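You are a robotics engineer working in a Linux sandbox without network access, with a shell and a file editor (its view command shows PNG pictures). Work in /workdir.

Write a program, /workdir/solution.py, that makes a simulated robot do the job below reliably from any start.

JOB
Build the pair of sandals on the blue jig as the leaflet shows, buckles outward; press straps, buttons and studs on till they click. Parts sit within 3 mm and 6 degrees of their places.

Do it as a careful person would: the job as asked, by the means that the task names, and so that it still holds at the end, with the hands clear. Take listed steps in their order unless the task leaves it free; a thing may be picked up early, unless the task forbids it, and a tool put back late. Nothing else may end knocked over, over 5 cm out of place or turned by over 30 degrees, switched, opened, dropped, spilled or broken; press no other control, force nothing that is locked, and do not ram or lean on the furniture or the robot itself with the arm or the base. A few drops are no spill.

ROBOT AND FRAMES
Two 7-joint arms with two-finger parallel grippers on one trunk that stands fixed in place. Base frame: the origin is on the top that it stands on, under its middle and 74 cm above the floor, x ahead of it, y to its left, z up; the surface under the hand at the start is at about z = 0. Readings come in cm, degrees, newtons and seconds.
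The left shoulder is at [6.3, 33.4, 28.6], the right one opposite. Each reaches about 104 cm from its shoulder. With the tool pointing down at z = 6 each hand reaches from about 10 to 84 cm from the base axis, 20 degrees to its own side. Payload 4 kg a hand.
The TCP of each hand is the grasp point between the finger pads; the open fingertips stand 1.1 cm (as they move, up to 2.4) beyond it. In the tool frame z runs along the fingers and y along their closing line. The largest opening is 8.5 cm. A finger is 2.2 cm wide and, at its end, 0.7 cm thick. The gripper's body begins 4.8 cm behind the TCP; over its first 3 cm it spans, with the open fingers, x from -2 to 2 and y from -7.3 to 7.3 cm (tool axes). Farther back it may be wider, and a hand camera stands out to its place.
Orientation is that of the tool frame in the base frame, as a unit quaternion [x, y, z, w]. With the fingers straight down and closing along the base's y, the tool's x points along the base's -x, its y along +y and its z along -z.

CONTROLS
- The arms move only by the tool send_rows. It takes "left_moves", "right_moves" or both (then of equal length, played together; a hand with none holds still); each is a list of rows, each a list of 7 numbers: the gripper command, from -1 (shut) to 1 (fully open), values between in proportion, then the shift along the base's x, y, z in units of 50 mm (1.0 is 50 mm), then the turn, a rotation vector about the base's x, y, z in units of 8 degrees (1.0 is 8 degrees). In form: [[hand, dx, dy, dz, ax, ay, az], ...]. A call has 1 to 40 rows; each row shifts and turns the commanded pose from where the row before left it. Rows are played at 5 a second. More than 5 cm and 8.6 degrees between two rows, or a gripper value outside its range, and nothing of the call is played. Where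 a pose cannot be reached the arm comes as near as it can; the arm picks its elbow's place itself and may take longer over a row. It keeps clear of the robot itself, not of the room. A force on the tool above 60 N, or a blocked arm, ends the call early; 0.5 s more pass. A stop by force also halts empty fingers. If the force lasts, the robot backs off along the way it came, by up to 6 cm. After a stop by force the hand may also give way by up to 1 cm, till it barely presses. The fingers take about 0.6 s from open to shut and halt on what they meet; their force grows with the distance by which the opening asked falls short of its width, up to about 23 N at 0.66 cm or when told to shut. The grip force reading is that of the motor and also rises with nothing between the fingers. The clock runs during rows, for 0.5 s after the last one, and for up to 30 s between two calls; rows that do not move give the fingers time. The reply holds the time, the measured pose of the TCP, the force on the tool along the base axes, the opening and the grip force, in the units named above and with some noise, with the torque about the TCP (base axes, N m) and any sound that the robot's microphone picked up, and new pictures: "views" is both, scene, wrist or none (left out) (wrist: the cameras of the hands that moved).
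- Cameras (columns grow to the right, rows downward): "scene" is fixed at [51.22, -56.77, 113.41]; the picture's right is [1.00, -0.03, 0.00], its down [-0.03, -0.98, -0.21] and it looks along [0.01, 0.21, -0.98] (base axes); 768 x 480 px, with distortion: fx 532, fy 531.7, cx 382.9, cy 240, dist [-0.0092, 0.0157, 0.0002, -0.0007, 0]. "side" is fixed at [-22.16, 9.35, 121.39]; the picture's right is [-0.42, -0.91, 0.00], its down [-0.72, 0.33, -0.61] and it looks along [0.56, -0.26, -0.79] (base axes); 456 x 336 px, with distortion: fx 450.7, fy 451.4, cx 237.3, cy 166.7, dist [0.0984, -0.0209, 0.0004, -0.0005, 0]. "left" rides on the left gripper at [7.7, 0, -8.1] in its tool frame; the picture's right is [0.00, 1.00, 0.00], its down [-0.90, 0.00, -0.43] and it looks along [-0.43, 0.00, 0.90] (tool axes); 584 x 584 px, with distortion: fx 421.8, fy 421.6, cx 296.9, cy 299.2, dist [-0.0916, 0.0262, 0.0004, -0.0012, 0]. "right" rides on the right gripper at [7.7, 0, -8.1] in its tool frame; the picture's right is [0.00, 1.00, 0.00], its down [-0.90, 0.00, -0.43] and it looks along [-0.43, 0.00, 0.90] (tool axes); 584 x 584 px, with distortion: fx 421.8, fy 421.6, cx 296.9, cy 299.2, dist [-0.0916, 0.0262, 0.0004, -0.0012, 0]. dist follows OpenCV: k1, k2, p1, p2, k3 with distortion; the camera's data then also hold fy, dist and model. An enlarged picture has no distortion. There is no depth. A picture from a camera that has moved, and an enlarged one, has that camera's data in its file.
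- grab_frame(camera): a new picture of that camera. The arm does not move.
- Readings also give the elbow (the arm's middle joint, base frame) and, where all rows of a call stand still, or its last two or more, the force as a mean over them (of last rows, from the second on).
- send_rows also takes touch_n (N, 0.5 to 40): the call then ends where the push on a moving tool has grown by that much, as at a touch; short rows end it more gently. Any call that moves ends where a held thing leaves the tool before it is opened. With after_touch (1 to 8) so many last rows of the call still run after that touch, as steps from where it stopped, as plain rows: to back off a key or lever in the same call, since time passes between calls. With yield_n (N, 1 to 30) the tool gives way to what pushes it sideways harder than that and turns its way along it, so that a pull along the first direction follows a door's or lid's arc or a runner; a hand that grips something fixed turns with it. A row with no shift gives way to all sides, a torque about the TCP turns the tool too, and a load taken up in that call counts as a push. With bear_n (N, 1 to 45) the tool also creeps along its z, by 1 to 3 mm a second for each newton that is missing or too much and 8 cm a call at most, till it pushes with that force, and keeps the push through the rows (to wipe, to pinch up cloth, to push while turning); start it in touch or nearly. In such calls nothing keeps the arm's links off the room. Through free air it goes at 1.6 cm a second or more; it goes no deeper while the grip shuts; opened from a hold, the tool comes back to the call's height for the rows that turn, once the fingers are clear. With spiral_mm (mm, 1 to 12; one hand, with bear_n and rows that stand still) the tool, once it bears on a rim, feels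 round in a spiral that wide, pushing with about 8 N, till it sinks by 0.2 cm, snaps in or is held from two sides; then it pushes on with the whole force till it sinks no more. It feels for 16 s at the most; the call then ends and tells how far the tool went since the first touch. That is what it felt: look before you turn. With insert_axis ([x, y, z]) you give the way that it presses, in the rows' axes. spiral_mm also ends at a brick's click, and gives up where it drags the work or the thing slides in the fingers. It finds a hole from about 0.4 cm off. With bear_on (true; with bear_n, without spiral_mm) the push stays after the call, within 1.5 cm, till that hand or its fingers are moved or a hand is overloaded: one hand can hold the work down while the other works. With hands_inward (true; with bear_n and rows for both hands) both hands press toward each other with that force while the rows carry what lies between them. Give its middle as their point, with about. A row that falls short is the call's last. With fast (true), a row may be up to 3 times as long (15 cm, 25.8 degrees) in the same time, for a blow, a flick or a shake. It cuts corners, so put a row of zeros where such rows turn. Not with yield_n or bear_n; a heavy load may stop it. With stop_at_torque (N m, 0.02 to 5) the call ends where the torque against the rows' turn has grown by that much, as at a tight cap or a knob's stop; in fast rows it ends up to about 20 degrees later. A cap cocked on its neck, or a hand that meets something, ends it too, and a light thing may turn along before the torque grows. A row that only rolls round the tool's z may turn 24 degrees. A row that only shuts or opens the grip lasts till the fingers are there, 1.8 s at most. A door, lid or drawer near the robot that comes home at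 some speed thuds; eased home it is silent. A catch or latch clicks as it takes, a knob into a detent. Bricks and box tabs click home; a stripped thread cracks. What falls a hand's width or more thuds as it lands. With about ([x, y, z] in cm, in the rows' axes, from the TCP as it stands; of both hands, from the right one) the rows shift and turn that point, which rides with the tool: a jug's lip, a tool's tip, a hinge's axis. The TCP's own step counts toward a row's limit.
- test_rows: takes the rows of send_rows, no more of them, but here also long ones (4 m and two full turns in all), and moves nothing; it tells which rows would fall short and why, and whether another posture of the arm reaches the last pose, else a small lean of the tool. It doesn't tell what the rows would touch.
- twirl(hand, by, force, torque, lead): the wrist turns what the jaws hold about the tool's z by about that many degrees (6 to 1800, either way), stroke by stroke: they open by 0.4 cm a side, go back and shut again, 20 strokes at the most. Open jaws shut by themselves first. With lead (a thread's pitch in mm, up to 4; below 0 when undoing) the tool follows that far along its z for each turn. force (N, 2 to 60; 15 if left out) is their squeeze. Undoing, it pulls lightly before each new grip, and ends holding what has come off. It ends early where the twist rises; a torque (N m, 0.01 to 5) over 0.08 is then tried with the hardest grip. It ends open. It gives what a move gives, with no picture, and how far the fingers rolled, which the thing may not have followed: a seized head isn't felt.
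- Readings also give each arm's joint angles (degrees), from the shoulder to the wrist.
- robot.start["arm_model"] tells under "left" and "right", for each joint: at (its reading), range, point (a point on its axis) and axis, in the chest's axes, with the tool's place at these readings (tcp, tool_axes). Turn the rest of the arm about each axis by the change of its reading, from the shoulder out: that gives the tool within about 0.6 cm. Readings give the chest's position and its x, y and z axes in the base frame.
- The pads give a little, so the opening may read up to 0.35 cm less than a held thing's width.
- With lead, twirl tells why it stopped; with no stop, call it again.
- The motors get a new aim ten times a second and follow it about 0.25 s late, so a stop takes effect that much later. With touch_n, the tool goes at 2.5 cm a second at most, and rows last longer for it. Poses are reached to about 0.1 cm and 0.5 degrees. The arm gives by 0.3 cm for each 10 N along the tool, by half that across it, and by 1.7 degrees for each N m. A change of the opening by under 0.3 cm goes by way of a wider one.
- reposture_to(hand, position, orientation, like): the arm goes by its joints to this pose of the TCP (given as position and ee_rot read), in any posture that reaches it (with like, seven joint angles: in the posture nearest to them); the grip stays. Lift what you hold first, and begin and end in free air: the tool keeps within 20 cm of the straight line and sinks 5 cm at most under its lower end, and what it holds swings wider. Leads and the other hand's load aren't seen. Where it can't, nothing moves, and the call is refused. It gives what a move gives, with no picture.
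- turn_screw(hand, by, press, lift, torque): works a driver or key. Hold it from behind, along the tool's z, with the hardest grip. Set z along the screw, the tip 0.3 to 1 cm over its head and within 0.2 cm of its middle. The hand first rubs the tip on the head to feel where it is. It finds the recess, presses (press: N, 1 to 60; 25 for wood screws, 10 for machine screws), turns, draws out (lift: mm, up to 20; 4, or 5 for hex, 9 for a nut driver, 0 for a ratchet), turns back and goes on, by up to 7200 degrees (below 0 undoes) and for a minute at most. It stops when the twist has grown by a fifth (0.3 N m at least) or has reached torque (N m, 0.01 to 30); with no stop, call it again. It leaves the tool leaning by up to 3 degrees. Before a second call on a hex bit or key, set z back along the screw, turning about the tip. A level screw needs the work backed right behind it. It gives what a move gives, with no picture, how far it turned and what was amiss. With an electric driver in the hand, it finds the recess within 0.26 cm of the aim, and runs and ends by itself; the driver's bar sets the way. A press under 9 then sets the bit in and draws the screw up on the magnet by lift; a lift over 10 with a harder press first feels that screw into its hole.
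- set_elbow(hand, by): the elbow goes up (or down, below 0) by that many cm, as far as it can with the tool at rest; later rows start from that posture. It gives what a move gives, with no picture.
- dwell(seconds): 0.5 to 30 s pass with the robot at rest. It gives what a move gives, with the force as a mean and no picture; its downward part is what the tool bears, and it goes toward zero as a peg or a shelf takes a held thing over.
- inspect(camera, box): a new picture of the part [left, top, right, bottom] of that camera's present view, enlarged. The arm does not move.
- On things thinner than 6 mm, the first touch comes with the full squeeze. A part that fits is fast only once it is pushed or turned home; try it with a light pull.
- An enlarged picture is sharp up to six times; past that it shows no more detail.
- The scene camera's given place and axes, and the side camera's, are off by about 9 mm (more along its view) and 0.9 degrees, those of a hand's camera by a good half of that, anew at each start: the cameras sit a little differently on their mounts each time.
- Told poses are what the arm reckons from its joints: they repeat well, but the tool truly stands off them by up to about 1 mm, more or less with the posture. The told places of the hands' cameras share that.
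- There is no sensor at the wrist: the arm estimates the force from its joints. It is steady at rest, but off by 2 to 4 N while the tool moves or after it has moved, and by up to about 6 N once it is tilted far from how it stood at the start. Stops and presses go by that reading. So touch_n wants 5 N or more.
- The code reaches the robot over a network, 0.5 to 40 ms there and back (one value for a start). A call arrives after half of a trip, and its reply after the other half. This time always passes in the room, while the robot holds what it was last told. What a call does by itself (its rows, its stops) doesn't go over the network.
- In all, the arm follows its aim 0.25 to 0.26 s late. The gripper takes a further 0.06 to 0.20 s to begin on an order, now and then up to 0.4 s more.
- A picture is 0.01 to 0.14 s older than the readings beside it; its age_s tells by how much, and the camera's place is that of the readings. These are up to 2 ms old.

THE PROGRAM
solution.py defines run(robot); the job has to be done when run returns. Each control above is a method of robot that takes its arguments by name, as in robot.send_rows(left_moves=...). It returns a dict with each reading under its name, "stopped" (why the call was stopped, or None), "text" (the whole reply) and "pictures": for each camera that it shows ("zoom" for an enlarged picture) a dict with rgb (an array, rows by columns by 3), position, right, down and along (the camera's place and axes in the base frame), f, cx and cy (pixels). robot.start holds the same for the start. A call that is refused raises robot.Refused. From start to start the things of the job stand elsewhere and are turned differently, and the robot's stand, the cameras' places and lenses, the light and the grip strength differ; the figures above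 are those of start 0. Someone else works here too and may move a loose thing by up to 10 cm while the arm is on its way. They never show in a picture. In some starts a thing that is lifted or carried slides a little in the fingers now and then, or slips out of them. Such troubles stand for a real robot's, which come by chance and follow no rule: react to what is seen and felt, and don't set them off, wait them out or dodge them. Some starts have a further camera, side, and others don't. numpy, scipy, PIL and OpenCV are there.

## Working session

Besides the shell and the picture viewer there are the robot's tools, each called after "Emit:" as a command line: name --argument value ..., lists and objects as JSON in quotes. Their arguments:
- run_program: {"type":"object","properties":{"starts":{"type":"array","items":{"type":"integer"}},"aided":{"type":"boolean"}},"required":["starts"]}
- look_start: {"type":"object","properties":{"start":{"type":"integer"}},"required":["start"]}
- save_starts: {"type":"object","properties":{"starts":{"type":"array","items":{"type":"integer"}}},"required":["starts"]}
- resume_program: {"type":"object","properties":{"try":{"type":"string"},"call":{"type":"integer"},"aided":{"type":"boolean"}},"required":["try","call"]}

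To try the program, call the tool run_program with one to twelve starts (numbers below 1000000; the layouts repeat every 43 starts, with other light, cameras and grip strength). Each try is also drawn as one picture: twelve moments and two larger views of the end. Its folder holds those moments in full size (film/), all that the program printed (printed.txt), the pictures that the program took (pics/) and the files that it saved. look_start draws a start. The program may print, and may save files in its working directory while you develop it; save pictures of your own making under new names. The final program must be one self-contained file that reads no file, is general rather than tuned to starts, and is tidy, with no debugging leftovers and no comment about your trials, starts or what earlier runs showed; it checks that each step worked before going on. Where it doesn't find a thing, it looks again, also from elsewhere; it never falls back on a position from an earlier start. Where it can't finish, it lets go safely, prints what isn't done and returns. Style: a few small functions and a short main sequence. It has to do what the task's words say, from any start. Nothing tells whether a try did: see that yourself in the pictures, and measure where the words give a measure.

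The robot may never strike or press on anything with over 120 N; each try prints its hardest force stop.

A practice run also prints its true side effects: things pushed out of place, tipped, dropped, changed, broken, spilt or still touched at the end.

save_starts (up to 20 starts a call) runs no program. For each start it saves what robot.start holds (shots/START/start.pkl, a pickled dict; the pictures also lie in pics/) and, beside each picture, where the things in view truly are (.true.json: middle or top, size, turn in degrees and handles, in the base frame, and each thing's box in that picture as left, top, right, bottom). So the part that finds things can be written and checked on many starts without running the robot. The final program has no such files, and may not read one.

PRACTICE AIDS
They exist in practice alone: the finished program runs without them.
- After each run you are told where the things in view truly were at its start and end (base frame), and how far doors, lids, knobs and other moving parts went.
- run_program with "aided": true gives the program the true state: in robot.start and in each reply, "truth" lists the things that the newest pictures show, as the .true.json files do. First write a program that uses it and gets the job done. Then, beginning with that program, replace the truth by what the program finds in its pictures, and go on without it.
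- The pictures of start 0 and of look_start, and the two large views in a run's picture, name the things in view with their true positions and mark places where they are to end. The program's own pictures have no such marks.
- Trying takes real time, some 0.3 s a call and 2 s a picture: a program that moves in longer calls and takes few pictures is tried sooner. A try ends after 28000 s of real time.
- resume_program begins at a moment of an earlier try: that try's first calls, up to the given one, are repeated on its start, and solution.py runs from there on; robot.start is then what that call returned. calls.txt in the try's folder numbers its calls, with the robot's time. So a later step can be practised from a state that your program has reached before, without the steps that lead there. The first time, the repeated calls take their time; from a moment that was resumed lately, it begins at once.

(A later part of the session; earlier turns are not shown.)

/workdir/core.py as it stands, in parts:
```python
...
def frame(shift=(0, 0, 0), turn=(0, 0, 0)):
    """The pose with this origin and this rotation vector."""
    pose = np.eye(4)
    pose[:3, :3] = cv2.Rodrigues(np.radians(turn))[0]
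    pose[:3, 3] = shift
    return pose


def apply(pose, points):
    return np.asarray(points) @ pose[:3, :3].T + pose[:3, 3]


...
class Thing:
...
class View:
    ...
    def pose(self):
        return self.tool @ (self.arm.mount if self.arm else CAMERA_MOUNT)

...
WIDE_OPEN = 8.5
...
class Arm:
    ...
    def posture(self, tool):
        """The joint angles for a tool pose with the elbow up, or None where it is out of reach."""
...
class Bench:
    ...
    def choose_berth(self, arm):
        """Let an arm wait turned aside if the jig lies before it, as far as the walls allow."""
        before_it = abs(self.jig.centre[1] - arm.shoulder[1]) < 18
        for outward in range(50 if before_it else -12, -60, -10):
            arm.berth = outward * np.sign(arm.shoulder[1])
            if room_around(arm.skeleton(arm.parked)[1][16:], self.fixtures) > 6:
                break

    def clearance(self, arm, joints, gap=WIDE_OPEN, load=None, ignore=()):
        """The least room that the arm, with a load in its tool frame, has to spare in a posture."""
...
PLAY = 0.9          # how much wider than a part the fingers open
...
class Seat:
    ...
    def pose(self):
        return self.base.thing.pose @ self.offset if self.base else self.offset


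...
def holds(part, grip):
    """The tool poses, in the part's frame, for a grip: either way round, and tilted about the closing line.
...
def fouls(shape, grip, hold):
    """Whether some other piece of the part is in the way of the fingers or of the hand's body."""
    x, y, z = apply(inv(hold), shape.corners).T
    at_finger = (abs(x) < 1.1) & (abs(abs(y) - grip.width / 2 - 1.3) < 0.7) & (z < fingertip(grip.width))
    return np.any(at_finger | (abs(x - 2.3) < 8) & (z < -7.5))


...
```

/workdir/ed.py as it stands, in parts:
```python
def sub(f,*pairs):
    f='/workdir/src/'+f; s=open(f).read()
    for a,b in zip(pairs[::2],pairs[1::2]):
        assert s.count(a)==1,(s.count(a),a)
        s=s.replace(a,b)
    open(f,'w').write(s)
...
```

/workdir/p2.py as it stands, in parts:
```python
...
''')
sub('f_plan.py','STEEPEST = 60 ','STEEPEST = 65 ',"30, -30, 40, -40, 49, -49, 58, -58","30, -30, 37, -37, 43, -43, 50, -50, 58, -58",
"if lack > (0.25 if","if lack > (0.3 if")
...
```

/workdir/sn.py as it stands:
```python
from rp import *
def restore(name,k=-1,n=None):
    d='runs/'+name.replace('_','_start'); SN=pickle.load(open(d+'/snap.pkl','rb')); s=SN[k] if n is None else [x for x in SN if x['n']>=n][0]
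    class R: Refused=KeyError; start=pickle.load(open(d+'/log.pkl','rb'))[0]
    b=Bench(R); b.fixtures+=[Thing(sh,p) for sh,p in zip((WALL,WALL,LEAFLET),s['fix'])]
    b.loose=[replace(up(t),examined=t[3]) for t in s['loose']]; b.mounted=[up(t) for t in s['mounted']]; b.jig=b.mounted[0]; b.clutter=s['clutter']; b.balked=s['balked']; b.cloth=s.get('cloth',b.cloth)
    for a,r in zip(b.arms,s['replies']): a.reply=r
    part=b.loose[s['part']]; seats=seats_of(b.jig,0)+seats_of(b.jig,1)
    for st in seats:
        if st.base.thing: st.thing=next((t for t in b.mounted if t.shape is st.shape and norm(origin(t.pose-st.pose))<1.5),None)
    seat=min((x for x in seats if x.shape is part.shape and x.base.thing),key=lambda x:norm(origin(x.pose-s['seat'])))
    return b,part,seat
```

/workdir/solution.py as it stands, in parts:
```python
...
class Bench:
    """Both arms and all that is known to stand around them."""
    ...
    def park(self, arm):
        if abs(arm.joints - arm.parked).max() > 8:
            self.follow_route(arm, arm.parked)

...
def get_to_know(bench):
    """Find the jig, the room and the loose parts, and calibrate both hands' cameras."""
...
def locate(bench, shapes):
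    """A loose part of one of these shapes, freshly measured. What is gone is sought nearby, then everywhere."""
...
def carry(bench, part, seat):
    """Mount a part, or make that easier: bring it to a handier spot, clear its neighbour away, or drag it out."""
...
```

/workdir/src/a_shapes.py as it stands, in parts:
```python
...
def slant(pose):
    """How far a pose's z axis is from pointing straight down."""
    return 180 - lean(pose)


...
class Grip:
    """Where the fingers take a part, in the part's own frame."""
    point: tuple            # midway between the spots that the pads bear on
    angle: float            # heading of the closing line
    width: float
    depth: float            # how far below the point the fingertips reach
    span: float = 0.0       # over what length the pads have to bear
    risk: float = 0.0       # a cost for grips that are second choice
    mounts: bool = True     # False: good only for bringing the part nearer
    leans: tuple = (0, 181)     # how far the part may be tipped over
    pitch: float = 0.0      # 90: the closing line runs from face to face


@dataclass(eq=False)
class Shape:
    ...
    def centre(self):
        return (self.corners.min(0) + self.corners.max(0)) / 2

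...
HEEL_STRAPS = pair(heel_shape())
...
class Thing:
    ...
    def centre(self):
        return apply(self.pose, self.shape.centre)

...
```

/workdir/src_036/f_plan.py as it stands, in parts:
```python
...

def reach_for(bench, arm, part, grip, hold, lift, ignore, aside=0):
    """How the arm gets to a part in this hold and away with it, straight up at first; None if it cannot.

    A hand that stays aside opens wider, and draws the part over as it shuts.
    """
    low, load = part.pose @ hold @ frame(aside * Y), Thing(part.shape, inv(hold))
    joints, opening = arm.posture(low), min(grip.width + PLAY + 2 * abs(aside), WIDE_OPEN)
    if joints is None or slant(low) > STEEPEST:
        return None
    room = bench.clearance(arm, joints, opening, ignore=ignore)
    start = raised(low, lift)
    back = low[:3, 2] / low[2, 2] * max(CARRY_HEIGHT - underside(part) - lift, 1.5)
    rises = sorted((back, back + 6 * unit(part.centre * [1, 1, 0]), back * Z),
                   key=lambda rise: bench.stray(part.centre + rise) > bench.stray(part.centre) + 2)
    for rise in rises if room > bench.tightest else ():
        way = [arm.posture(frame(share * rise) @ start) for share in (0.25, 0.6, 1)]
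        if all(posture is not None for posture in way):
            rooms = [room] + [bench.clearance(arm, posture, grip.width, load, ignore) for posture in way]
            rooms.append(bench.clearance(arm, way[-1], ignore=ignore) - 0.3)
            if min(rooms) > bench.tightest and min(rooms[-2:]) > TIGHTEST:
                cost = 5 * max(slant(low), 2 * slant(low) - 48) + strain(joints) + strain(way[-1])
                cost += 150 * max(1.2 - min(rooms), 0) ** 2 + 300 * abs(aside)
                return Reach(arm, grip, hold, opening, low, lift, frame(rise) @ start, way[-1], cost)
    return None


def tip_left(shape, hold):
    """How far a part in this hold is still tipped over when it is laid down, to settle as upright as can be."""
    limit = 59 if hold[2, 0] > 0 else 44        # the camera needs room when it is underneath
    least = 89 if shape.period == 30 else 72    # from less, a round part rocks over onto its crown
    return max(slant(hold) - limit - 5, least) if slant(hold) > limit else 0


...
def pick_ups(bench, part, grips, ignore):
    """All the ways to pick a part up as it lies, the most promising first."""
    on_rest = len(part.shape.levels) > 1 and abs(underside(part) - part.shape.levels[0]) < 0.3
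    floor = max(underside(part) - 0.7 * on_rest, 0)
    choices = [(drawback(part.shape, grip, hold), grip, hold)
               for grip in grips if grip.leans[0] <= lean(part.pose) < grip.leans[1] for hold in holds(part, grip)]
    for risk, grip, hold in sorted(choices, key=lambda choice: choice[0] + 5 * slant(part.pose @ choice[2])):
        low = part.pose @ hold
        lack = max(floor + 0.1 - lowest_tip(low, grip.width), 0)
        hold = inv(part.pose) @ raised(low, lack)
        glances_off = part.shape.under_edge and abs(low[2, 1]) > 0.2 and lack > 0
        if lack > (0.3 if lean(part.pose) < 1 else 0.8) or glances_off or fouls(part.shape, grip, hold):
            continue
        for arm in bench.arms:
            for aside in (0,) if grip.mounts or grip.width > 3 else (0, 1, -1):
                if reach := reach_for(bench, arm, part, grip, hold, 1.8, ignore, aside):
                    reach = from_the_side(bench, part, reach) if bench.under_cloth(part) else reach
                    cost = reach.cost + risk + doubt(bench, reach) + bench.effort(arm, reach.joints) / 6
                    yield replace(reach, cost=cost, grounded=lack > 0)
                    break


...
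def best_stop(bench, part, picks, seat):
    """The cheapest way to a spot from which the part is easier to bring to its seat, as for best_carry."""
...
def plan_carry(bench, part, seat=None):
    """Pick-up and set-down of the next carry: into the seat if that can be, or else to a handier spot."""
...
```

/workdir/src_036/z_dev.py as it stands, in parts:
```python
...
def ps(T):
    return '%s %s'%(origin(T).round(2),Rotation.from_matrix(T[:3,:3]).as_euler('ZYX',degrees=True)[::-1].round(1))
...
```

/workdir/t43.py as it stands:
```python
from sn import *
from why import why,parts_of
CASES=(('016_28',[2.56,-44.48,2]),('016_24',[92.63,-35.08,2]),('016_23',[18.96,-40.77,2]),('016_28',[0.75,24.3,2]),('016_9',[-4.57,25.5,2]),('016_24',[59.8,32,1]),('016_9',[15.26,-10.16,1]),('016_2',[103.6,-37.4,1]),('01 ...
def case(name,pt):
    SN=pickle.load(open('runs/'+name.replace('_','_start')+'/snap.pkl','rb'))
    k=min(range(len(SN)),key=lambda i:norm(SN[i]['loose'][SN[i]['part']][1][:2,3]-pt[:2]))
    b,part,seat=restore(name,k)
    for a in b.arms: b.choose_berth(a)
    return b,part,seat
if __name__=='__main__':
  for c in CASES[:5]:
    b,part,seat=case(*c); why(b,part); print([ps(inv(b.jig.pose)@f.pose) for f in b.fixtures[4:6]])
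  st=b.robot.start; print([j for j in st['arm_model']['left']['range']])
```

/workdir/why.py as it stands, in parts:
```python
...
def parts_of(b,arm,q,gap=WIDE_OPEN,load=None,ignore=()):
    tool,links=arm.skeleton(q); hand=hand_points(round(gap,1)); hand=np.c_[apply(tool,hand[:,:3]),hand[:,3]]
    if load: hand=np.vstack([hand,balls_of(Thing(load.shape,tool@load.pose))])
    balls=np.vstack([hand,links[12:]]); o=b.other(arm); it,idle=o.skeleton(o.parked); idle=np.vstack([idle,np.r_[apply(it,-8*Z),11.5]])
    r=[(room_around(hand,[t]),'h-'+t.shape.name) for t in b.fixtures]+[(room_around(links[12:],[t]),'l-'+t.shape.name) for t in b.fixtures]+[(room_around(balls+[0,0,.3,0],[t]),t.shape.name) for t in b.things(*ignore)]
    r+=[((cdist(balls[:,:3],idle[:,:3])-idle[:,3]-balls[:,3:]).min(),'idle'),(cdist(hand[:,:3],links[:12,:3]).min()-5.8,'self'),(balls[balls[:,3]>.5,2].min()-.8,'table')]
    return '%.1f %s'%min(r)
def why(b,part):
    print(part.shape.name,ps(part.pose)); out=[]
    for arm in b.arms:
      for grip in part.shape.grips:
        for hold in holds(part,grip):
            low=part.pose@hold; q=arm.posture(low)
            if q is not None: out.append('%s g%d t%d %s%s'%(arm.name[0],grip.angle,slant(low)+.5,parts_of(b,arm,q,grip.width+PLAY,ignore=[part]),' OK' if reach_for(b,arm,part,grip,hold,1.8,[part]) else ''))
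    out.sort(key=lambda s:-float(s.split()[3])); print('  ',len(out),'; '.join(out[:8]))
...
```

Emit:
run_program --starts '[34]' --aided true

```text
start 34: the program ran to its end; ended at 108 s after 51 calls; force stops 0; side effects: none; picture: runs/038_start34/film.png
truly, at the start (base frame, cm): left sandal sole middle [26.0, 8.9, 1.2], turned 86.0 degrees; left footbed middle [24.7, 20.4, 2.0], turned -78.0 degrees; heel cushion middle [53.0, 26.9, 0.6], turned -19.0 degrees; large flower middle [44.7, 17.7, 2.0], turned -80.0 degrees; small flower middle [43.6, 23.6, 2.0], turned -80.0 degrees; right sandal sole middle [26.1, -26.7, 1.2], turned -92.0 degrees; right footbed middle [25.8, -39.0, 2.0], turned -60.0 degrees; heel cushion middle [47.4, -29.7, 0.6], turned -84.0 degrees; large flower middle [45.0, -35.6, 2.0], turned -87.0 degrees; small flower middle [45.4, -41.6, 2.0], turned -87.0 degrees; left toe strap middle [59.1, 31.3, 3.1], turned -94.0 degrees; left middle strap middle [36.5, 30.2, 3.4], turned -97.0 degrees; left heel strap middle [4.7, 17.7, 2.6], turned -126.0 degrees; flower button middle [42.9, -11.1, 0.6], turned 6.0 degrees; strap stud middle [29.4, 28.0, 0.6], turned 32.0 degrees; right toe strap middle [8.3, -15.3, 3.1], turned -137.0 degrees
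truly, at the end (base frame, cm): left sandal sole middle [26.0, 8.9, 1.2], turned 86.0 degrees; left footbed middle [24.7, 20.4, 2.0], turned -78.0 degrees; heel cushion middle [53.0, 26.9, 0.6], turned -19.0 degrees; large flower middle [44.7, 17.7, 2.0], turned -80.0 degrees; small flower middle [43.6, 23.6, 2.0], turned -80.0 degrees; right sandal sole middle [26.1, -26.7, 1.2], turned -92.0 degrees; right footbed middle [25.8, -39.0, 2.0], turned -60.0 degrees; heel cushion middle [47.4, -29.7, 0.6], turned -84.0 degrees; large flower middle [45.0, -35.6, 2.0], turned -87.0 degrees; small flower middle [45.4, -41.6, 2.0], turned -87.0 degrees; left toe strap middle [59.1, 31.3, 3.1], turned -94.0 degrees; left middle strap middle [36.5, 30.2, 3.4], turned -97.0 degrees; left heel strap middle [4.7, 17.7, 2.6], turned -126.0 degrees; flower button middle [42.9, -11.1, 0.6], turned 6.0 degrees; strap stud middle [29.4, 28.0, 0.6], turned 32.0 degrees; right toe strap middle [8.3, -15.3, 3.1], turned -137.0 degrees
END sim 108 real 154 cpu 26 pics 23
```

```bash
cd /workdir && sh build.sh && tail -4 runs/038_start34/log.txt | cut -c1-200; sed -i "s/^    seat=min((x for x in seats/    seat=None if s['seat'] is None else min((x for x in seats/" sn.py; cat > t50.py <<'E'
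from t43 import *
b,part,seat=restore('038_34')
for a in b.arms: b.choose_berth(a); print(a.berth)
print([ps(f.pose) for f in b.fixtures[4:]], ps(b.jig.pose))
print([(t.shape.name,t.centre.round()) for t in b.loose])
why(b,part)
print([j['range'] if 0 else j for j in b.robot.start['arm_model']['right']['range']])
for arm in b.arms:
  out=[]
  for grip in part.shape.grips:
    for hold in holds(part,grip):
        low=part.pose@hold; q=arm.posture(low)
        if q is not None: out.append('%s p%s g%d t%d %s %s'%(arm.name[0],np.round(grip.point,1),grip.angle,slant(low)+.5,parts_of(b,arm,q,grip.width+PLAY,ignore=[part]),q.round()))
  print(len(out)); print('\n'.join(out[:25]))
E
python3 t50.py; sed -n '/^def leg_grips/,/^def flower_shape/p' src/a_shapes.py
```

```text
   #49 t108 repo l p[37.39 26.33 54.73] F[ 0. -0.  2.] gap 8.52 [ 21   0   9  62   0 110 -15] 
   #50 t108 repo r p[ 16.8  -43.3   14.43] F[ 4. -1.  2.] gap 8.52 [  -8   34    3  125   16   70 -148] 
  see #48 #51 right toe strap (0.48) -> right heel strap [  1.89 -43.75  -0.  ] [  0.   -0.  105.3] 0.98 cpu 0.5
NOPLAN right heel strap [  1.89 -43.75  -0.  ] [  0.   -0.  105.3]
-12.0
12.0
['[73.85 -7.44 -0.  ] [ -0.   -0.  -89.8]', '[ 28.36 -53.16  -0.  ] [   0.    -0.  -179.8]', '[52.03 -0.7   0.2 ] [ 62.   -0.  -91.8]'] [28.25 -7.56 -0.  ] [ -0.   -0.  -89.8]
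[('yellow stud', array([29., 28.,  1.])), ('heel cushion', array([53., 27.,  1.])), ('yellow button', array([47., 16.,  1.])), ('green button', array([49., -6.,  1.])), ('left middle strap', array([36., 30.,  3.])), ('left toe strap', array([59., 31.,  3.])), ('small flower', array([44., 24.,  2.])), ('large flower', array([45., 18.,  2.])), ('right sole', array([69.,  7.,  1.])), ('heel cushion', array([ 47., -30.,   1.])), ('yellow stud', array([ 73., -26.,   1.])), ('green stud', array([ 50., -47.,   1.])), ('green stud', array([ 73., -22.,   1.])), ('left sole', array([65., 23.,  1.])), ('yellow button', array([ 43., -11.,   1.])), ('yellow button', array([ 71., -19.,   1.])), ('small flower', array([ 45., -42.,   2.])), ('right sole', array([ 26., -27.,   1.])), ('large flower', array([ 45., -36.,   2.])), ('yellow button', array([ 21., -43.,   1.])), ('left middle strap', array([ 43., -24.,   3.])), ('right footbed', array([ 26., -39.,   2.])), ('yellow button', array([19., 20.,  1.])), ('left heel strap', array([ 4., 18.,  3.])), ('right toe strap', array([  8., -15.,   3.])), ('left footbed', array([25., 20.,  2.])), ('left sole', array([26.,  9.,  1.])), ('right heel strap', array([  3., -43.,   3.]))]
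right heel strap [  1.89 -43.75  -0.  ] [  0.   -0.  105.3]
   139 l g0 t37 -2.9 idle; l g0 t43 -2.9 idle; l g0 t50 -2.9 idle; l g0 t58 -2.9 idle; l g0 t37 -2.9 idle; l g0 t43 -2.9 idle; l g0 t50 -2.9 idle; l g0 t58 -2.9 idle
[[-175.0, 175.0], [-126.0, 126.0], [-175.0, 175.0], [2.0, 145.0], [-175.0, 175.0], [-117.0, 117.0], [-175.0, 175.0]]
113
l p[ 0.1 -0.2  4.4] g0 t37 -2.9 idle [-79.  83.   0.  14. -37.  82.  91.]
l p[ 0.1 -0.2  4.4] g0 t43 -2.9 idle [-77.  84.   0.  15. -44.  82.  95.]
l p[ 0.1 -0.2  4.4] g0 t50 -2.9 idle [-75.  87.   0.  15. -51.  83.  99.]
l p[ 0.1 -0.2  4.4] g0 t58 -2.9 idle [-73.  92.   0.  10. -58.  86. 101.]
l p[ 0.1 -0.2  4.4] g0 t37 -2.9 idle [-79.  83.   0.  14. -37.  82. -89.]
l p[ 0.1 -0.2  4.4] g0 t43 -2.9 idle [-77.  84.   0.  15. -44.  82. -85.]
l p[ 0.1 -0.2  4.4] g0 t50 -2.9 idle [-75.  87.   0.  15. -51.  83. -81.]
l p[ 0.1 -0.2  4.4] g0 t58 -2.9 idle [-73.  92.   0.  10. -58.  86. -79.]
l p[ 1.6 -2.7  4.4] g-50 t10 -5.7 idle [-95.  74.   0.  23.   9.  78. 118.]
l p[ 1.6 -2.7  4.4] g-50 t20 -7.9 l-camera pole [-99.  68.   0.  39.  20.  66. 108.]
l p[ 1.6 -2.7  4.4] g-50 t30 -7.5 l-camera pole [-103.   66.    0.   48.   33.   59.   96.]
l p[ 1.6 -2.7  4.4] g-50 t10 -5.7 idle [-95.  74.   0.  23.   9.  78. -62.]
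l p[ 1.6 -2.7  4.4] g-50 t20 -7.9 l-camera pole [-99.  68.   0.  39.  20.  66. -72.]
l p[ 1.6 -2.7  4.4] g-50 t30 -7.5 l-camera pole [-103.   66.    0.   48.   33.   59.  -84.]
l p[ 0.8 -3.2  4.4] g-70 t10 -7.3 idle [-94.  71.   0.  30.   7.  72. 139.]
l p[ 0.8 -3.2  4.4] g-70 t20 -6.3 l-camera pole [-97.  63.   0.  50.  17.  53. 130.]
l p[ 0.8 -3.2  4.4] g-70 t30 -6.1 l-camera pole [-100.   59.    0.   63.   33.   40.  113.]
l p[ 0.8 -3.2  4.4] g-70 t37 -6.4 l-camera pole [-102.   59.    0.   70.   50.   35.   95.]
l p[ 0.8 -3.2  4.4] g-70 t43 -6.6 l-camera pole [-104.   59.    0.   75.   66.   34.   78.]
l p[ 0.8 -3.2  4.4] g-70 t10 -7.3 idle [-94.  71.   0.  30.   7.  72. -41.]
l p[ 0.8 -3.2  4.4] g-70 t20 -6.3 l-camera pole [-97.  63.   0.  50.  17.  53. -50.]
l p[ 0.8 -3.2  4.4] g-70 t30 -6.1 l-camera pole [-100.   59.    0.   63.   33.   40.  -67.]
l p[ 0.8 -3.2  4.4] g-70 t37 -6.4 l-camera pole [-102.   59.    0.   70.   50.   35.  -85.]
l p[ 0.8 -3.2  4.4] g-70 t43 -6.6 l-camera pole [-104.   59.    0.   75.   66.   34. -102.]
l p[ 0.  -3.3  4.4] g-90 t10 -8.7 idle [-92.  70.   0.  31.   3.  69. 162.]
26
r p[ 1.6 -2.7  4.4] g-50 t43 -8.3 l-wall [-52.  41.   0. 141. -18.  41.   1.]
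r p[ 1.6 -2.7  4.4] g-50 t50 -10.1 l-wall [-51.  47.   0. 136. -17.  47.   1.]
r p[ 1.6 -2.7  4.4] g-50 t58 -12.0 l-wall [-49.  53.   0. 130. -15.  54.   1.]
r p[ 0.8 -3.2  4.4] g-70 t37 -10.8 l-wall [-68.  37.   0. 140. -13.  40.  -1.]
r p[ 0.8 -3.2  4.4] g-70 t43 -12.9 l-wall [-67.  41.   0. 136. -12.  46.  -1.]
r p[ 0.8 -3.2  4.4] g-70 t50 -15.1 l-wall [-66.  47.   0. 131. -11.  52.  -1.]
r p[ 0.8 -3.2  4.4] g-70 t58 -17.3 l-wall [-65.  53.   0. 125. -10.  60.  -0.]
r p[ 0.  -3.3  4.4] g-90 t30 -11.3 l-wall [-83.  32.   0. 142.  -7.  36.  -1.]
r p[ 0.  -3.3  4.4] g-90 t37 -14.4 l-wall [-82.  37.   0. 136.  -6.  44.  -1.]
r p[ 0.  -3.3  4.4] g-90 t43 -16.9 l-wall [-81.  42.   0. 132.  -6.  50.  -1.]
r p[ 0.  -3.3  4.4] g-90 t50 -19.5 l-wall [-81.  47.   0. 127.  -5.  56.  -1.]
r p[ 0.  -3.3  4.4] g-90 t58 -20.8 l-wall [-80.  54.   0. 121.  -5.  63.  -1.]
r p[-0.8 -3.2  4.4] g-110 t30 -12.6 l-wall [-95.  32.   0. 140.   0.  38.   0.]
r p[-0.8 -3.2  4.4] g-110 t37 -15.9 l-wall [-95.  37.   0. 134.   0.  46.   0.]
r p[-0.8 -3.2  4.4] g-110 t43 -18.4 l-wall [-95.  42.   0. 130.   0.  52.   0.]
r p[-0.8 -3.2  4.4] g-110 t50 -20.8 l-wall [-95.  47.   0. 124.   0.  58.   0.]
r p[-0.8 -3.2  4.4] g-110 t58 -20.8 l-wall [-95.  54.   0. 119.   0.  66.   0.]
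r p[ 2.4 -0.3  1.6] g90 t37 -14.6 l-wall [-89.  42.   0. 140. -15.  35.   1.]
r p[ 2.4 -0.3  1.6] g90 t43 -16.8 l-wall [-87.  46.   0. 135. -13.  41.   1.]
r p[ 2.4 -0.3  1.6] g90 t50 -19.2 l-wall [-86.  52.   0. 130. -12.  49.   0.]
r p[ 2.4 -0.3  1.6] g90 t58 -21.2 l-wall [-86.  58.   0. 123. -11.  57.   0.]
r p[-2.4  0.3  1.6] g90 t30 -14.5 l-wall [-89.  38.   0. 137. -12.  35.  -2.]
r p[-2.4  0.3  1.6] g90 t37 -17.7 l-wall [-87.  43.   0. 131. -11.  43.  -2.]
r p[-2.4  0.3  1.6] g90 t43 -20.2 l-wall [-87.  47.   0. 126. -11.  50.  -2.]
r p[-2.4  0.3  1.6] g90 t50 -20.9 l-wall [-86.  52.   0. 121. -10.  57.  -2.]
def leg_grips(foot, height):
    """Pinches on either leg of a strap that has fallen over."""
    return [Grip(side * foot + height * Z, angle, width, 0.5, risk=250, mounts=False, leans=(45, 135))
            for side in (1, -1) for angle, width in ((0, 0.4), (90, 1.5))]


def half_oval(power):
    angle = np.linspace(0, np.pi, 19)
    radius = (abs(np.cos(angle)) ** power + np.sin(angle) ** power) ** (-1 / power)
    return radius * np.cos(angle), radius * np.sin(angle)


JIG_LINE = np.array([
    [0.09, -8.59], [1.61, -8.28], [2.64, -7.29], [3.13, -5.2], [3.12, -2.8], [3.34, -0.41], [3.81, 1.99],
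    [4.01, 3.82], [3.58, 6.1], [2.59, 7.97], [1.03, 8.99], [-0.65, 9.23], [-2.28, 8.56], [-3.34, 6.9],
    [-3.69, 4.71], [-3.48, 2.62], [-2.92, 0.22], [-2.76, -2.19], [-2.84, -4.89], [-2.5, -7.12], [-1.45, -8.26]])
SOLE_LINE = np.array([
    [-0.15, -9.02], [1.43, -8.71], [2.49, -7.68], [2.97, -5.55], [2.97, -3.14], [3.19, -0.76], [3.68, 1.64],
    [3.88, 3.47], [3.5, 5.77], [2.53, 7.67], [0.97, 8.76], [-0.76, 9.01], [-2.45, 8.34], [-3.5, 6.62],
    [-3.85, 4.42], [-3.64, 2.33], [-3.08, -0.08], [-2.94, -2.49], [-3.03, -5.19], [-2.75, -7.43], [-1.72, -8.65]])
BED_LINE = np.array([
    [-0.05, -8.05], [1.17, -7.76], [1.8, -6.91], [2.02, -5.4], [2.03, -3.4], [2.18, -1.2], [2.56, 0.71],
    [2.98, 3.2], [2.66, 5.48], [1.85, 7.05], [0.8, 7.83], [-0.6, 8.05], [-1.8, 7.55], [-2.52, 6.29],
    [-2.83, 4.3], [-2.59, 2.3], [-2.05, 0.11], [-1.91, -2.2], [-2.0, -4.6], [-1.97, -6.6], [-1.35, -7.72]])
SLOTS = [(-3.236, 4.518), (3.252, 3.694), (-2.412, -0.274), (2.496, -1.095), (-2.433, -4.824), (2.388, -5.341)]
POCKET = np.array([-0.005, -5.87, 0])


def jig_shape():
    line = smooth_loop(JIG_LINE + [6, 0], 1.0, 90)
    rims = [rim(loop[::way], offset=-0.118) for loop in (line, line * [-1, 1, 1]) for way in (1, -1)]
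    rims.append(rim(oblong([0, 0.25, 0.86], 24.6, 22.6, 1.5), wall=0.86))
    return Shape('jig', 'blue', [block((-12.3, -11.05, 0), (12.3, 11.55, 1.0))], np.vstack(rims))


def sole_shape():
    loop = smooth_loop(SOLE_LINE, 1.7, 200)
    slots = [oblong([x, y, 1.7], 0.46, 1.6, 0.12) for x, y in SLOTS] + [oblong([-0.035, -8.381, 1.7], 1.3, 0.46, 0.12)]
    rims = np.vstack([rim(loop - 0.05 * Z)] + [rim(slot[::-1]) for slot in slots])
    grips = [Grip((0.02, y, 1.15), 0, 6.1, 0.55) for y in (-3, -4.3)]
    grips.append(Grip((0, 3.95, 1.15), -7, 7.8, 0.55, risk=150, mounts=False))
    grips += [replace(grip, point=grip.point + 0.3 * Z, depth=0.25, risk=grip.risk + 120) for grip in grips]
    return Shape('right sole', 'white', slabs(loop), rims, grips)


def overturned(sole):
    """A sole as it looks once it has landed on its face."""
    return replace(sole, name=f'overturned {sole.name}', colour='amber', lie=frame(1.7 * Z, 180 * Y),
                   rims=rim(smooth_loop(SOLE_LINE, 0.05, 200), wall=-0.25))


def footbed_shape():
    loop = smooth_loop(BED_LINE, 0.6, 240)
    x, y = loop[:, 0], loop[:, 1]
    loop[:, 0] = np.clip(x, np.where(y < 0.85, -2.01, x), np.where(y < 0, 2.19, np.inf))
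    holes = circle(1.19, POCKET + 0.6 * Z, 48), circle(0.37, [-0.24, 6.51, 0.6], 16)
    rims = np.vstack([rim(loop, 0.6)] + [rim(hole[::-1], 0.6) for hole in holes])
    grips = [Grip((0.04, -3.4, 0.45), 0, 4.15, 0.3), Grip((0.07, 3.75, 0.45), -9, 5.9, 0.3, risk=100, mounts=False)]
    return Shape('right footbed', 'teal', slabs(loop), rims, grips, levels=(1.7, 0.0))


def arch_shape(name, half_span, crown, post):
    x, z = half_oval(2.66)
    x, z = np.r_[1, x, -1], np.r_[1.35, 1.73 + (crown - 1.73) * z, 1.35]
    foot = np.array([half_span, -0.405, 0])
    solids = band(np.outer(x, foot) + np.outer(z, Z), Y, 1.8)
    solids += [leg(foot, X, Y, 1.48, 1.35), leg(-foot, X, Y, 1.48, 1.35), lathe((0.7, crown), (0.7, crown + 0.25)),
               lathe((0.24, crown + 0.25), (0.24, post - 0.2), (0.17, post))]
    skew = np.degrees(np.arctan2(foot[1], foot[0]))
    grips = [Grip((0.14, 0, 1.95), 0, 2 * half_span + 0.61, 0.65),
             Grip((0, 0, crown - 0.1), 90 + skew, 1.8, 0.7, risk=20, mounts=False)]
    grips += [Grip((0, 0, crown + 0.7), a, 0.48, 0.25, risk=150, mounts=False, leans=(0, 30)) for a in range(0, 180, 6)]
    return Shape(name, 'pink', solids, grips=grips + leg_grips(foot, 0.3), buckle=foot + [0.25, 0, 1.95])


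def heel_shape():
    x, y = half_oval(2.14)
    foot, back = np.array([2.42, -0.26, 0]), np.array([-0.015, -3.3, 0])
    path = np.vstack([foot + 0.75 * Y, np.c_[2.41 * x, -0.64 - 2.66 * y, 0 * x], 0.75 * Y - foot]) + 4.4 * Z
    solids = band(path, Z, 1.6) + [leg(foot, X, Y, 1.48, 4.4), leg(-foot, X, Y, 1.48, 4.4), leg(back, Y, X, 1.18, 4.4)]
    grips = [Grip((0.14, -0.2, 4.4), 0, 5.44, 1.6)]
    grips += [Grip(path[k], 10 - 10 * k, 0.5, 0.6, risk=100, mounts=False) for k in (6, 8, 10, 12, 14, 16, 19)]
    return Shape('right heel strap', 'pink', solids, grips=grips + leg_grips(foot, 1.6), buckle=foot + [0.25, 0, 4.4])


def flower_shape(name, colour, radius):
```

```bash
cd /workdir && python3 - <<'E'
from ed import *
sub('f_plan.py','''def reach_for(bench, arm, part, grip, hold, lift, ignore, aside=0):''','''def reach_for(bench, arm, part, grip, hold, lift, ignore, aside=0, askew=0):''',
'''    A hand that stays aside opens wider, and draws the part over as it shuts.
    """
    low, load = part.pose @ hold @ frame(aside * Y), Thing(part.shape, inv(hold))
    joints, opening = arm.posture(low), min(grip.width + PLAY + 2 * abs(aside), WIDE_OPEN)
''','''    A hand that stays aside or askew opens wider, and draws the part into the hold as it shuts.
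    """
    pivot, spare = apply(part.pose, grip.point), 2 * abs(aside) + abs(askew) / 15
    low = frame(pivot, askew * Z) @ frame(-pivot) @ part.pose @ hold @ frame(aside * Y)
    joints, opening, load = arm.posture(low), min(grip.width + PLAY + spare, WIDE_OPEN), Thing(part.shape, inv(hold))
''',
'''+ 300 * abs(aside)''','''+ 150 * spare''',
'''        for arm in bench.arms:
            for aside in (0,) if grip.mounts or grip.width > 3 else (0, 1, -1):
                if reach := reach_for(bench, arm, part, grip, hold, 1.8, ignore, aside):
''','''        skews = (0, 10, -10, 20, -20, 30, -30) if bench.stalls > 1 and grip.width == BAND else (0,)
        for arm in bench.arms:
            for aside, askew in [(0, 0)] if grip.mounts or grip.width > 3 else product((0, 1, -1), skews):
                if reach := reach_for(bench, arm, part, grip, hold, 1.8, ignore, aside, askew):
''')
E
sed -i 's/grip.width == BAND/grip.width == 0.5/' src/f_plan.py
sh build.sh; cat > t51.py <<'E'
from t43 import *
import time
b,part,seat=restore('038_34')
b.loose=[t for t in b.loose if t.centre[0]<60 and not (t.shape.name in('right footbed','right sole'))]
for a in b.arms: b.choose_berth(a)
b.stalls=2
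for tight in (-.35,-.65,-.95):
    b.tightest=tight; t=time.time()
    ps_=sorted(pick_ups(b,part,part.shape.grips,[part]),key=lambda r:r.cost)
    print(tight,len(ps_),'%.1f'%(time.time()-t))
    for r in ps_[:6]: print('  ',r.arm.name,r.grip.angle,round(slant(r.low)),round(r.opening,1),round(r.cost),ps(r.low),r.arm.posture(r.low).round(),r.joints.round(),parts_of(b,r.arm,r.arm.posture(r.low),r.opening,ignore=[part]))
    t=time.time(); pick,put=plan_carry(b,part,None) if 0 else best_stop(b,part,ps_,None)[1:]
    print(put and ps(put.seat.pose),'%.1f'%(time.time()-t))
E
python3 t51.py
```

```text
-0.35 0 4.6
None 0.0
-0.65 4 4.7
   left -180 50 4.1 1300 [  4.5  -46.37   6.07] [ 180.   -50.  -154.7] [-74.  82.   0.  23. -52.  73.  96.] [-66.  72.   0.  27. -50.  84.  96.] -0.6 idle
   left -150 50 4.7 1384 [  5.73 -45.74   6.07] [ 180.   -50.  -154.7] [-73.  82.   0.  25. -52.  74.  98.] [-65.  72.   0.  27. -50.  84.  97.] -0.6 idle
   left -180 50 4.1 2445 [  4.5  -46.37   6.07] [-180.    50.    25.3] [-74.  82.   0.  23. -52.  73. -84.] [-66.  72.   0.  27. -50.  84. -84.] -0.6 idle
   left -150 50 4.7 2529 [  5.73 -45.74   6.07] [-180.    50.    25.3] [-73.  82.   0.  25. -52.  74. -82.] [-65.  72.   0.  27. -50.  84. -83.] -0.6 idle
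[ 9.01 -5.61 -0.  ] [ 0.  0. 90.] 1.0
-0.95 4 5.1
   left -180 50 4.1 1300 [  4.5  -46.37   6.07] [ 180.   -50.  -154.7] [-74.  82.   0.  23. -52.  73.  96.] [-66.  72.   0.  27. -50.  84.  96.] -0.6 idle
   left -150 50 4.7 1384 [  5.73 -45.74   6.07] [ 180.   -50.  -154.7] [-73.  82.   0.  25. -52.  74.  98.] [-65.  72.   0.  27. -50.  84.  97.] -0.6 idle
   left -180 50 4.1 2445 [  4.5  -46.37   6.07] [-180.    50.    25.3] [-74.  82.   0.  23. -52.  73. -84.] [-66.  72.   0.  27. -50.  84. -84.] -0.6 idle
   left -150 50 4.7 2529 [  5.73 -45.74   6.07] [-180.    50.    25.3] [-73.  82.   0.  25. -52.  74. -82.] [-65.  72.   0.  27. -50.  84. -83.] -0.6 idle
[ 9.01 -5.61 -0.  ] [ 0.  0. 90.] 1.2
```

```bash
cd /workdir && cat > t52.py <<'E'
from t43 import *
import time
b,part,seat=restore('038_34')
b.loose=[t for t in b.loose if t.centre[0]<60 and not (t.shape.name in('right footbed','right sole'))]
for a in b.arms: b.choose_berth(a)
out=[]
for grip in part.shape.grips[1:8]:
  for hold in holds(part,grip):
    for askew in range(-45,46,5):
      for aside in (0,1,-1):
        pivot=apply(part.pose,grip.point); low = frame(pivot, askew * Z) @ frame(-pivot) @ part.pose @ hold @ frame(aside * Y)
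        for arm in b.arms:
          q=arm.posture(low)
          if q is not None:
            r=b.clearance(arm,q,3.5,ignore=[part])
            if r>-0.8: out.append((r,arm.name,grip.angle,round(slant(low)),askew,aside,parts_of(b,arm,q,3.5,ignore=[part]),q.round(),fouls(part.shape,grip,hold),bool(reach_for(b,arm,part,grip,hold,1.8,[part],aside,askew))))
for nm in ('left','right'):
  o=sorted([x for x in out if x[1]==nm],key=lambda x:-x[0]); print(len(o))
  for x in o[:16]: print(*x[1:])
E
time python3 t52.py
```

```text
16
left -150 37 -20 -1 -0.5 idle [-77.  81.   0.  16. -37.  77.  85.] False False
left -150 37 -20 1 -0.5 idle [-77.  81.   0.  16. -37.  77. -95.] False False
left -180 43 10 -1 -0.6 idle [-76.  82.   0.  19. -44.  75.  89.] False False
left -180 43 10 1 -0.6 idle [-76.  82.   0.  19. -44.  75. -91.] False False
left -150 43 -20 1 -0.6 idle [-75.  81.   0.  22. -44.  74. -89.] False False
left -150 43 -20 -1 -0.6 idle [-75.  81.   0.  22. -44.  74.  91.] False False
left -150 58 -20 -1 -0.6 idle [-71.  84.   0.  25. -61.  75. 104.] True False
left -150 58 -20 1 -0.6 idle [-71.  84.   0.  25. -61.  75. -76.] True False
left -150 50 -20 1 -0.6 idle [-73.  82.   0.  25. -52.  74. -82.] False False
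left -150 50 -20 -1 -0.6 idle [-73.  82.   0.  25. -52.  74.  98.] False False
left -180 37 10 -1 -0.6 idle [-78.  83.   0.  12. -37.  78.  82.] False False
left -180 37 10 1 -0.6 idle [-78.  83.   0.  12. -37.  78. -98.] False False
left -180 58 10 1 -0.6 idle [-72.  85.   0.  24. -61.  74. -77.] True False
left -180 58 10 -1 -0.6 idle [-72.  85.   0.  24. -61.  74. 103.] True False
left -180 50 10 -1 -0.6 idle [-74.  82.   0.  23. -52.  73.  96.] False False
left -180 50 10 1 -0.6 idle [-74.  82.   0.  23. -52.  73. -84.] False False
14
right -150 58 -35 1 0.7 h-wall [-18.  55.   0. 139. -34.  46.   9.] True True
right -150 58 -40 0 0.5 self [-21.  55.   0. 138. -31.  47.   8.] True True
right -150 58 -30 1 0.3 self [-14.  55.   0. 141. -36.  44.  11.] True True
right -150 58 -40 1 0.2 h-wall [-23.  54.   0. 137. -32.  48.   7.] True True
right -180 58 -10 0 0.1 l-wall [-23.  55.   0. 140. -34.  45.  10.] True True
right -180 58 -5 0 0.1 self [ -18.   56.    0.  142.  -36.   43. -168.] True False
right -180 58 -5 0 0.1 self [-18.  56.   0. 142. -36.  43.  12.] True True
right -150 58 -45 -1 0.1 l-wall [-23.  54.   0. 137. -27.  48.   6.] True False
right -180 58 -5 1 0.1 h-wall [-20.  55.   0. 141. -38.  45.  12.] True True
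right -150 58 -35 0 -0.1 self [-16.  55.   0. 140. -33.  45.   9.] True True
right -180 58 -10 -1 -0.4 self [-21.  55.   0. 140. -33.  44.  10.] True False
right -150 58 -40 -1 -0.5 self [-19.  55.   0. 139. -29.  46.   8.] True False
right -150 58 -30 0 -0.7 self [-12.  56.   0. 142. -34.  43.  12.] True False
right -150 50 -45 0 -0.8 l-wall [-28.  47.   0. 141. -32.  42.   6.] False False
real	0m13.563s
user	0m13.125s
sys	0m0.137s
```

```bash
cd /workdir && python3 - <<'E'
from ed import *
sub('f_plan.py','''        skews = (0, 10, -10, 20, -20, 30, -30) if bench.stalls > 1 and grip.width == 0.5 else (0,)
''','','product((0, 1, -1), skews)','product((0, 1, -1), grip.skews)')
sub('a_shapes.py','''    pitch: float = 0.0      # 90: the closing line runs from face to face
''','''    pitch: float = 0.0      # 90: the closing line runs from face to face
    skews: tuple = (0,)     # by how much the shutting fingers may turn the part
''','''for k in (6, 8, 10, 12, 14, 16, 19)]
''','''for k in (6, 8, 10, 12, 14, 16, 19)]
    grips += [Grip(path[k] + 0.45 * Z, 10 - 10 * k, 0.5, 0.3, risk=400, mounts=False, leans=(0, 30),
                   skews=(0, 10, -10, 20, -20, 35, -35)) for k in (1, 4, 16, 19)]
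''')
E
sh build.sh; python3 t51.py; cat > exp_34.py <<'E'
LIMIT=500
def _run(robot):
    bench=Bench(robot); get_to_know(bench)
    for _ in range(5):
        part=locate(bench,[HEEL_STRAPS[1]])
        if part.centre[1]>-35: break
        try: carry(bench,part,None)
        except Setback as e: print('Setback',e)
    for arm in bench.arms: bench.park(arm)
E
cat exp_34.py >> solution.py
```

```text
-0.35 2 3.4
   right -180 58 2.1 2125 [  4.41 -45.79   6.64] [-180.    58.     5.3] [-23.  53.   0. 140. -33.  47.   8.] [-13.  38.   0. 116. -16.  83.  -8.] 0.5 l-wall
   right -150 58 3.7 2561 [  5.63 -45.05   6.64] [-180.    58.    10.3] [-16.  53.   0. 140. -32.  46.   8.] [ -7.  38.   0. 116. -15.  83.  -8.] -0.1 self
[ 21.48 -26.77   0.87] [ -72.   -0. -135.] 0.4
-0.65 8 3.5
   left -180 50 4.1 1586 [  4.55 -46.35   6.82] [ 180.   -50.  -154.7] [-74.  82.   0.  23. -52.  74.  96.] [-66.  72.   0.  26. -50.  84.  96.] -0.6 idle
   left -180 58 4.1 1661 [  4.72 -46.27   6.64] [ 180.   -58.  -154.7] [-72.  84.   0.  24. -61.  75. 102.] [-61.  74.   0.  27. -58.  87. 102.] -0.6 idle
   left -150 50 4.7 1701 [  5.78 -45.72   6.82] [ 180.   -50.  -154.7] [-73.  81.   0.  25. -52.  74.  97.] [-65.  72.   0.  26. -50.  85.  96.] -0.6 idle
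   right -180 58 2.1 2125 [  4.41 -45.79   6.64] [-180.    58.     5.3] [-23.  53.   0. 140. -33.  47.   8.] [-13.  38.   0. 116. -16.  83.  -8.] 0.5 l-wall
   right -150 58 3.7 2561 [  5.63 -45.05   6.64] [-180.    58.    10.3] [-16.  53.   0. 140. -32.  46.   8.] [ -7.  38.   0. 116. -15.  83.  -8.] -0.1 self
   left -180 50 4.1 2731 [  4.55 -46.35   6.82] [-180.    50.    25.3] [-74.  82.   0.  23. -52.  74. -84.] [-66.  72.   0.  26. -50.  84. -84.] -0.6 idle
[ 9.01 -5.61 -0.  ] [ 0.  0. 90.] 1.2
-0.95 10 2.6
   left -180 50 4.1 1586 [  4.55 -46.35   6.82] [ 180.   -50.  -154.7] [-74.  82.   0.  23. -52.  74.  96.] [-66.  72.   0.  26. -50.  84.  96.] -0.6 idle
   left -180 58 4.1 1661 [  4.72 -46.27   6.64] [ 180.   -58.  -154.7] [-72.  84.   0.  24. -61.  75. 102.] [-61.  74.   0.  27. -58.  87. 102.] -0.6 idle
   left -150 50 4.7 1701 [  5.78 -45.72   6.82] [ 180.   -50.  -154.7] [-73.  81.   0.  25. -52.  74.  97.] [-65.  72.   0.  26. -50.  85.  96.] -0.6 idle
   left -150 58 4.7 1797 [  5.95 -45.64   6.64] [ 180.   -58.  -154.7] [-71.  83.   0.  26. -61.  75. 104.] [-59.  75.   0.  27. -58.  88. 102.] -0.7 idle
   right -180 58 2.1 2125 [  4.41 -45.79   6.64] [-180.    58.     5.3] [-23.  53.   0. 140. -33.  47.   8.] [-13.  38.   0. 116. -16.  83.  -8.] 0.5 l-wall
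   right -150 58 3.7 2561 [  5.63 -45.05   6.64] [-180.    58.    10.3] [-16.  53.   0. 140. -32.  46.   8.] [ -7.  38.   0. 116. -15.  83.  -8.] -0.1 self
[ 9.01 -5.61 -0.  ] [ 0.  0. 90.] 1.2
```

```bash
cd /workdir && python3 - <<'E'
from ed import *
sub('f_plan.py','''    limit = 59 if hold[2, 0] > 0 else 44        # the camera needs room when it is underneath
''','''    held_high = hold[2, 3] > 6 and slant(hold) < 59
    limit = 59 if hold[2, 0] > 0 or held_high else 44       # the camera needs room when it is underneath
''','''    least = 89 if shape.period == 30 else 72    # from''','''    least = 89 if shape.period == 30 else 72                # from''')
E
sh build.sh; python3 t51.py | head -5; cat exp_34.py >> solution.py
```

```text
-0.35 2 2.4
   right -180 58 2.1 973 [  4.41 -45.79   6.64] [-180.    58.     5.3] [-23.  53.   0. 140. -33.  47.   8.] [-13.  38.   0. 116. -16.  83.  -8.] 0.5 l-wall
   right -150 58 3.7 1409 [  5.63 -45.05   6.64] [-180.    58.    10.3] [-16.  53.   0. 140. -32.  46.   8.] [ -7.  38.   0. 116. -15.  83.  -8.] -0.1 self
[ 9.01 -5.61 -0.  ] [ 0.  0. 90.] 0.4
-0.65 8 2.9
```

Emit:
run_program --starts '[34,77,120]' --aided true

```text
start 34: the program ran to its end; ended at 195 s after 85 calls; force stops 0; side effects: none; picture: runs/039_start34/film.png
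truly, at the start (base frame, cm): left sandal sole middle [26.0, 8.9, 1.2], turned 86.0 degrees; left footbed middle [24.7, 20.4, 2.0], turned -78.0 degrees; heel cushion middle [53.0, 26.9, 0.6], turned -19.0 degrees; large flower middle [44.7, 17.7, 2.0], turned -80.0 degrees; small flower middle [43.6, 23.6, 2.0], turned -80.0 degrees; right sandal sole middle [26.1, -26.7, 1.2], turned -92.0 degrees; right footbed middle [25.8, -39.0, 2.0], turned -60.0 degrees; heel cushion middle [47.4, -29.7, 0.6], turned -84.0 degrees; large flower middle [45.0, -35.6, 2.0], turned -87.0 degrees; small flower middle [45.4, -41.6, 2.0], turned -87.0 degrees; left toe strap middle [59.1, 31.3, 3.1], turned -94.0 degrees; left middle strap middle [36.5, 30.2, 3.4], turned -97.0 degrees; left heel strap middle [4.7, 17.7, 2.6], turned -126.0 degrees; flower button middle [42.9, -11.1, 0.6], turned 6.0 degrees; strap stud middle [29.4, 28.0, 0.6], turned 32.0 degrees; right toe strap middle [8.3, -15.3, 3.1], turned -137.0 degrees
truly, at the end (base frame, cm): left sandal sole middle [26.0, 8.9, 1.2], turned 86.0 degrees; left footbed middle [24.7, 20.4, 2.0], turned -78.0 degrees; heel cushion middle [53.0, 26.9, 0.6], turned -19.0 degrees; large flower middle [44.7, 17.7, 2.0], turned -80.0 degrees; small flower middle [43.6, 23.6, 2.0], turned -80.0 degrees; right sandal sole middle [26.1, -26.7, 1.2], turned -92.0 degrees; right footbed middle [25.8, -39.0, 2.0], turned -60.0 degrees; heel cushion middle [47.4, -29.7, 0.6], turned -84.0 degrees; large flower middle [45.0, -35.6, 2.0], turned -87.0 degrees; small flower middle [45.4, -41.6, 2.0], turned -87.0 degrees; left toe strap middle [59.1, 31.3, 3.1], turned -94.0 degrees; left middle strap middle [36.5, 30.2, 3.4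], turned -97.0 degrees; left heel strap middle [4.7, 17.7, 2.6], turned -126.0 degrees; flower button middle [42.9, -11.1, 0.6], turned 6.0 degrees; strap stud middle [29.4, 28.0, 0.6], turned 32.0 degrees; right toe strap middle [8.3, -15.3, 3.1], turned -137.0 degrees
END sim 195 real 255 cpu 33 pics 28

start 77: the program ran to its end; ended at 194 s after 101 calls; force stops 0; side effects: none; picture: runs/039_start77/film.png
truly, at the start (base frame, cm): left sandal sole middle [26.0, 8.9, 1.2], turned 86.0 degrees; left footbed middle [24.7, 20.3, 2.0], turned -78.0 degrees; heel cushion middle [53.0, 26.9, 0.6], turned -19.0 degrees; large flower middle [44.7, 17.7, 2.0], turned -80.0 degrees; small flower middle [43.6, 23.6, 2.0], turned -80.0 degrees; right sandal sole middle [26.0, -26.8, 1.2], turned -92.0 degrees; right footbed middle [25.8, -39.0, 2.0], turned -60.0 degrees; heel cushion middle [47.4, -29.7, 0.6], turned -84.0 degrees; large flower middle [45.0, -35.7, 2.0], turned -87.0 degrees; small flower middle [45.3, -41.7, 2.0], turned -87.0 degrees; left toe strap middle [59.2, 31.3, 3.1], turned -94.0 degrees; left middle strap middle [36.5, 30.2, 3.4], turned -97.0 degrees; left heel strap middle [4.7, 17.7, 2.6], turned -126.0 degrees; flower button middle [42.9, -11.2, 0.6], turned 6.0 degrees; strap stud middle [29.4, 28.0, 0.6], turned 32.0 degrees; right toe strap middle [8.3, -15.3, 3.1], turned -137.0 degrees
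truly, at the end (base frame, cm): left sandal sole middle [26.0, 8.9, 1.2], turned 86.0 degrees; left footbed middle [24.7, 20.3, 2.0], turned -78.0 degrees; heel cushion middle [53.0, 26.9, 0.6], turned -19.0 degrees; large flower middle [44.7, 17.7, 2.0], turned -80.0 degrees; small flower middle [43.6, 23.6, 2.0], turned -80.0 degrees; right sandal sole middle [26.0, -26.8, 1.2], turned -92.0 degrees; right footbed middle [25.8, -39.0, 2.0], turned -60.0 degrees; heel cushion middle [47.4, -29.7, 0.6], turned -84.0 degrees; large flower middle [45.0, -35.7, 2.0], turned -87.0 degrees; small flower middle [45.3, -41.7, 2.0], turned -87.0 degrees; left toe strap middle [59.2, 31.3, 3.1], turned -94.0 degrees; left middle strap middle [36.5, 30.2, 3.4], turned -97.0 degrees; left heel strap middle [4.7, 17.7, 2.6], turned -126.0 degrees; flower button middle [42.9, -11.2, 0.6], turned 6.0 degrees; strap stud middle [29.4, 28.0, 0.6], turned 32.0 degrees; right toe strap middle [8.3, -15.3, 3.1], turned -137.0 degrees
Traceback (most recent call last):
END sim 194 real 267 cpu 37 pics 45

start 120: the program ran to its end; ended at 182 s after 87 calls; force stops 0; side effects: none; picture: runs/039_start120/film.png
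truly, at the start (base frame, cm): left sandal sole middle [26.0, 8.9, 1.2], turned 86.0 degrees; left footbed middle [24.7, 20.3, 2.0], turned -78.0 degrees; heel cushion middle [53.0, 26.9, 0.6], turned -19.0 degrees; large flower middle [44.7, 17.7, 2.0], turned -80.0 degrees; small flower middle [43.6, 23.6, 2.0], turned -80.0 degrees; right sandal sole middle [26.0, -26.8, 1.2], turned -92.0 degrees; right footbed middle [25.8, -39.0, 2.0], turned -60.0 degrees; heel cushion middle [47.4, -29.7, 0.6], turned -84.0 degrees; large flower middle [45.0, -35.7, 2.0], turned -87.0 degrees; small flower middle [45.3, -41.7, 2.0], turned -87.0 degrees; left toe strap middle [59.2, 31.3, 3.1], turned -94.0 degrees; left middle strap middle [36.5, 30.2, 3.4], turned -97.0 degrees; left heel strap middle [4.7, 17.7, 2.6], turned -126.0 degrees; flower button middle [42.9, -11.2, 0.6], turned 6.0 degrees; strap stud middle [29.4, 28.0, 0.6], turned 32.0 degrees; right toe strap middle [8.3, -15.3, 3.1], turned -137.0 degrees
truly, at the end (base frame, cm): left sandal sole middle [26.0, 8.9, 1.2], turned 86.0 degrees; left footbed middle [24.7, 20.3, 2.0], turned -78.0 degrees; heel cushion middle [53.0, 26.9, 0.6], turned -19.0 degrees; large flower middle [44.7, 17.7, 2.0], turned -80.0 degrees; small flower middle [43.6, 23.6, 2.0], turned -80.0 degrees; right sandal sole middle [26.0, -26.8, 1.2], turned -92.0 degrees; right footbed middle [25.8, -39.0, 2.0], turned -60.0 degrees; heel cushion middle [47.4, -29.7, 0.6], turned -84.0 degrees; large flower middle [45.0, -35.7, 2.0], turned -87.0 degrees; small flower middle [45.3, -41.7, 2.0], turned -87.0 degrees; left toe strap middle [59.2, 31.3, 3.1], turned -94.0 degrees; left middle strap middle [36.5, 30.2, 3.4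], turned -97.0 degrees; left heel strap middle [4.7, 17.7, 2.6], turned -126.0 degrees; flower button middle [42.9, -11.2, 0.6], turned 6.0 degrees; strap stud middle [29.4, 28.0, 0.6], turned 32.0 degrees; right toe strap middle [8.3, -15.3, 3.1], turned -137.0 degrees
END sim 182 real 238 cpu 28 pics 27
```

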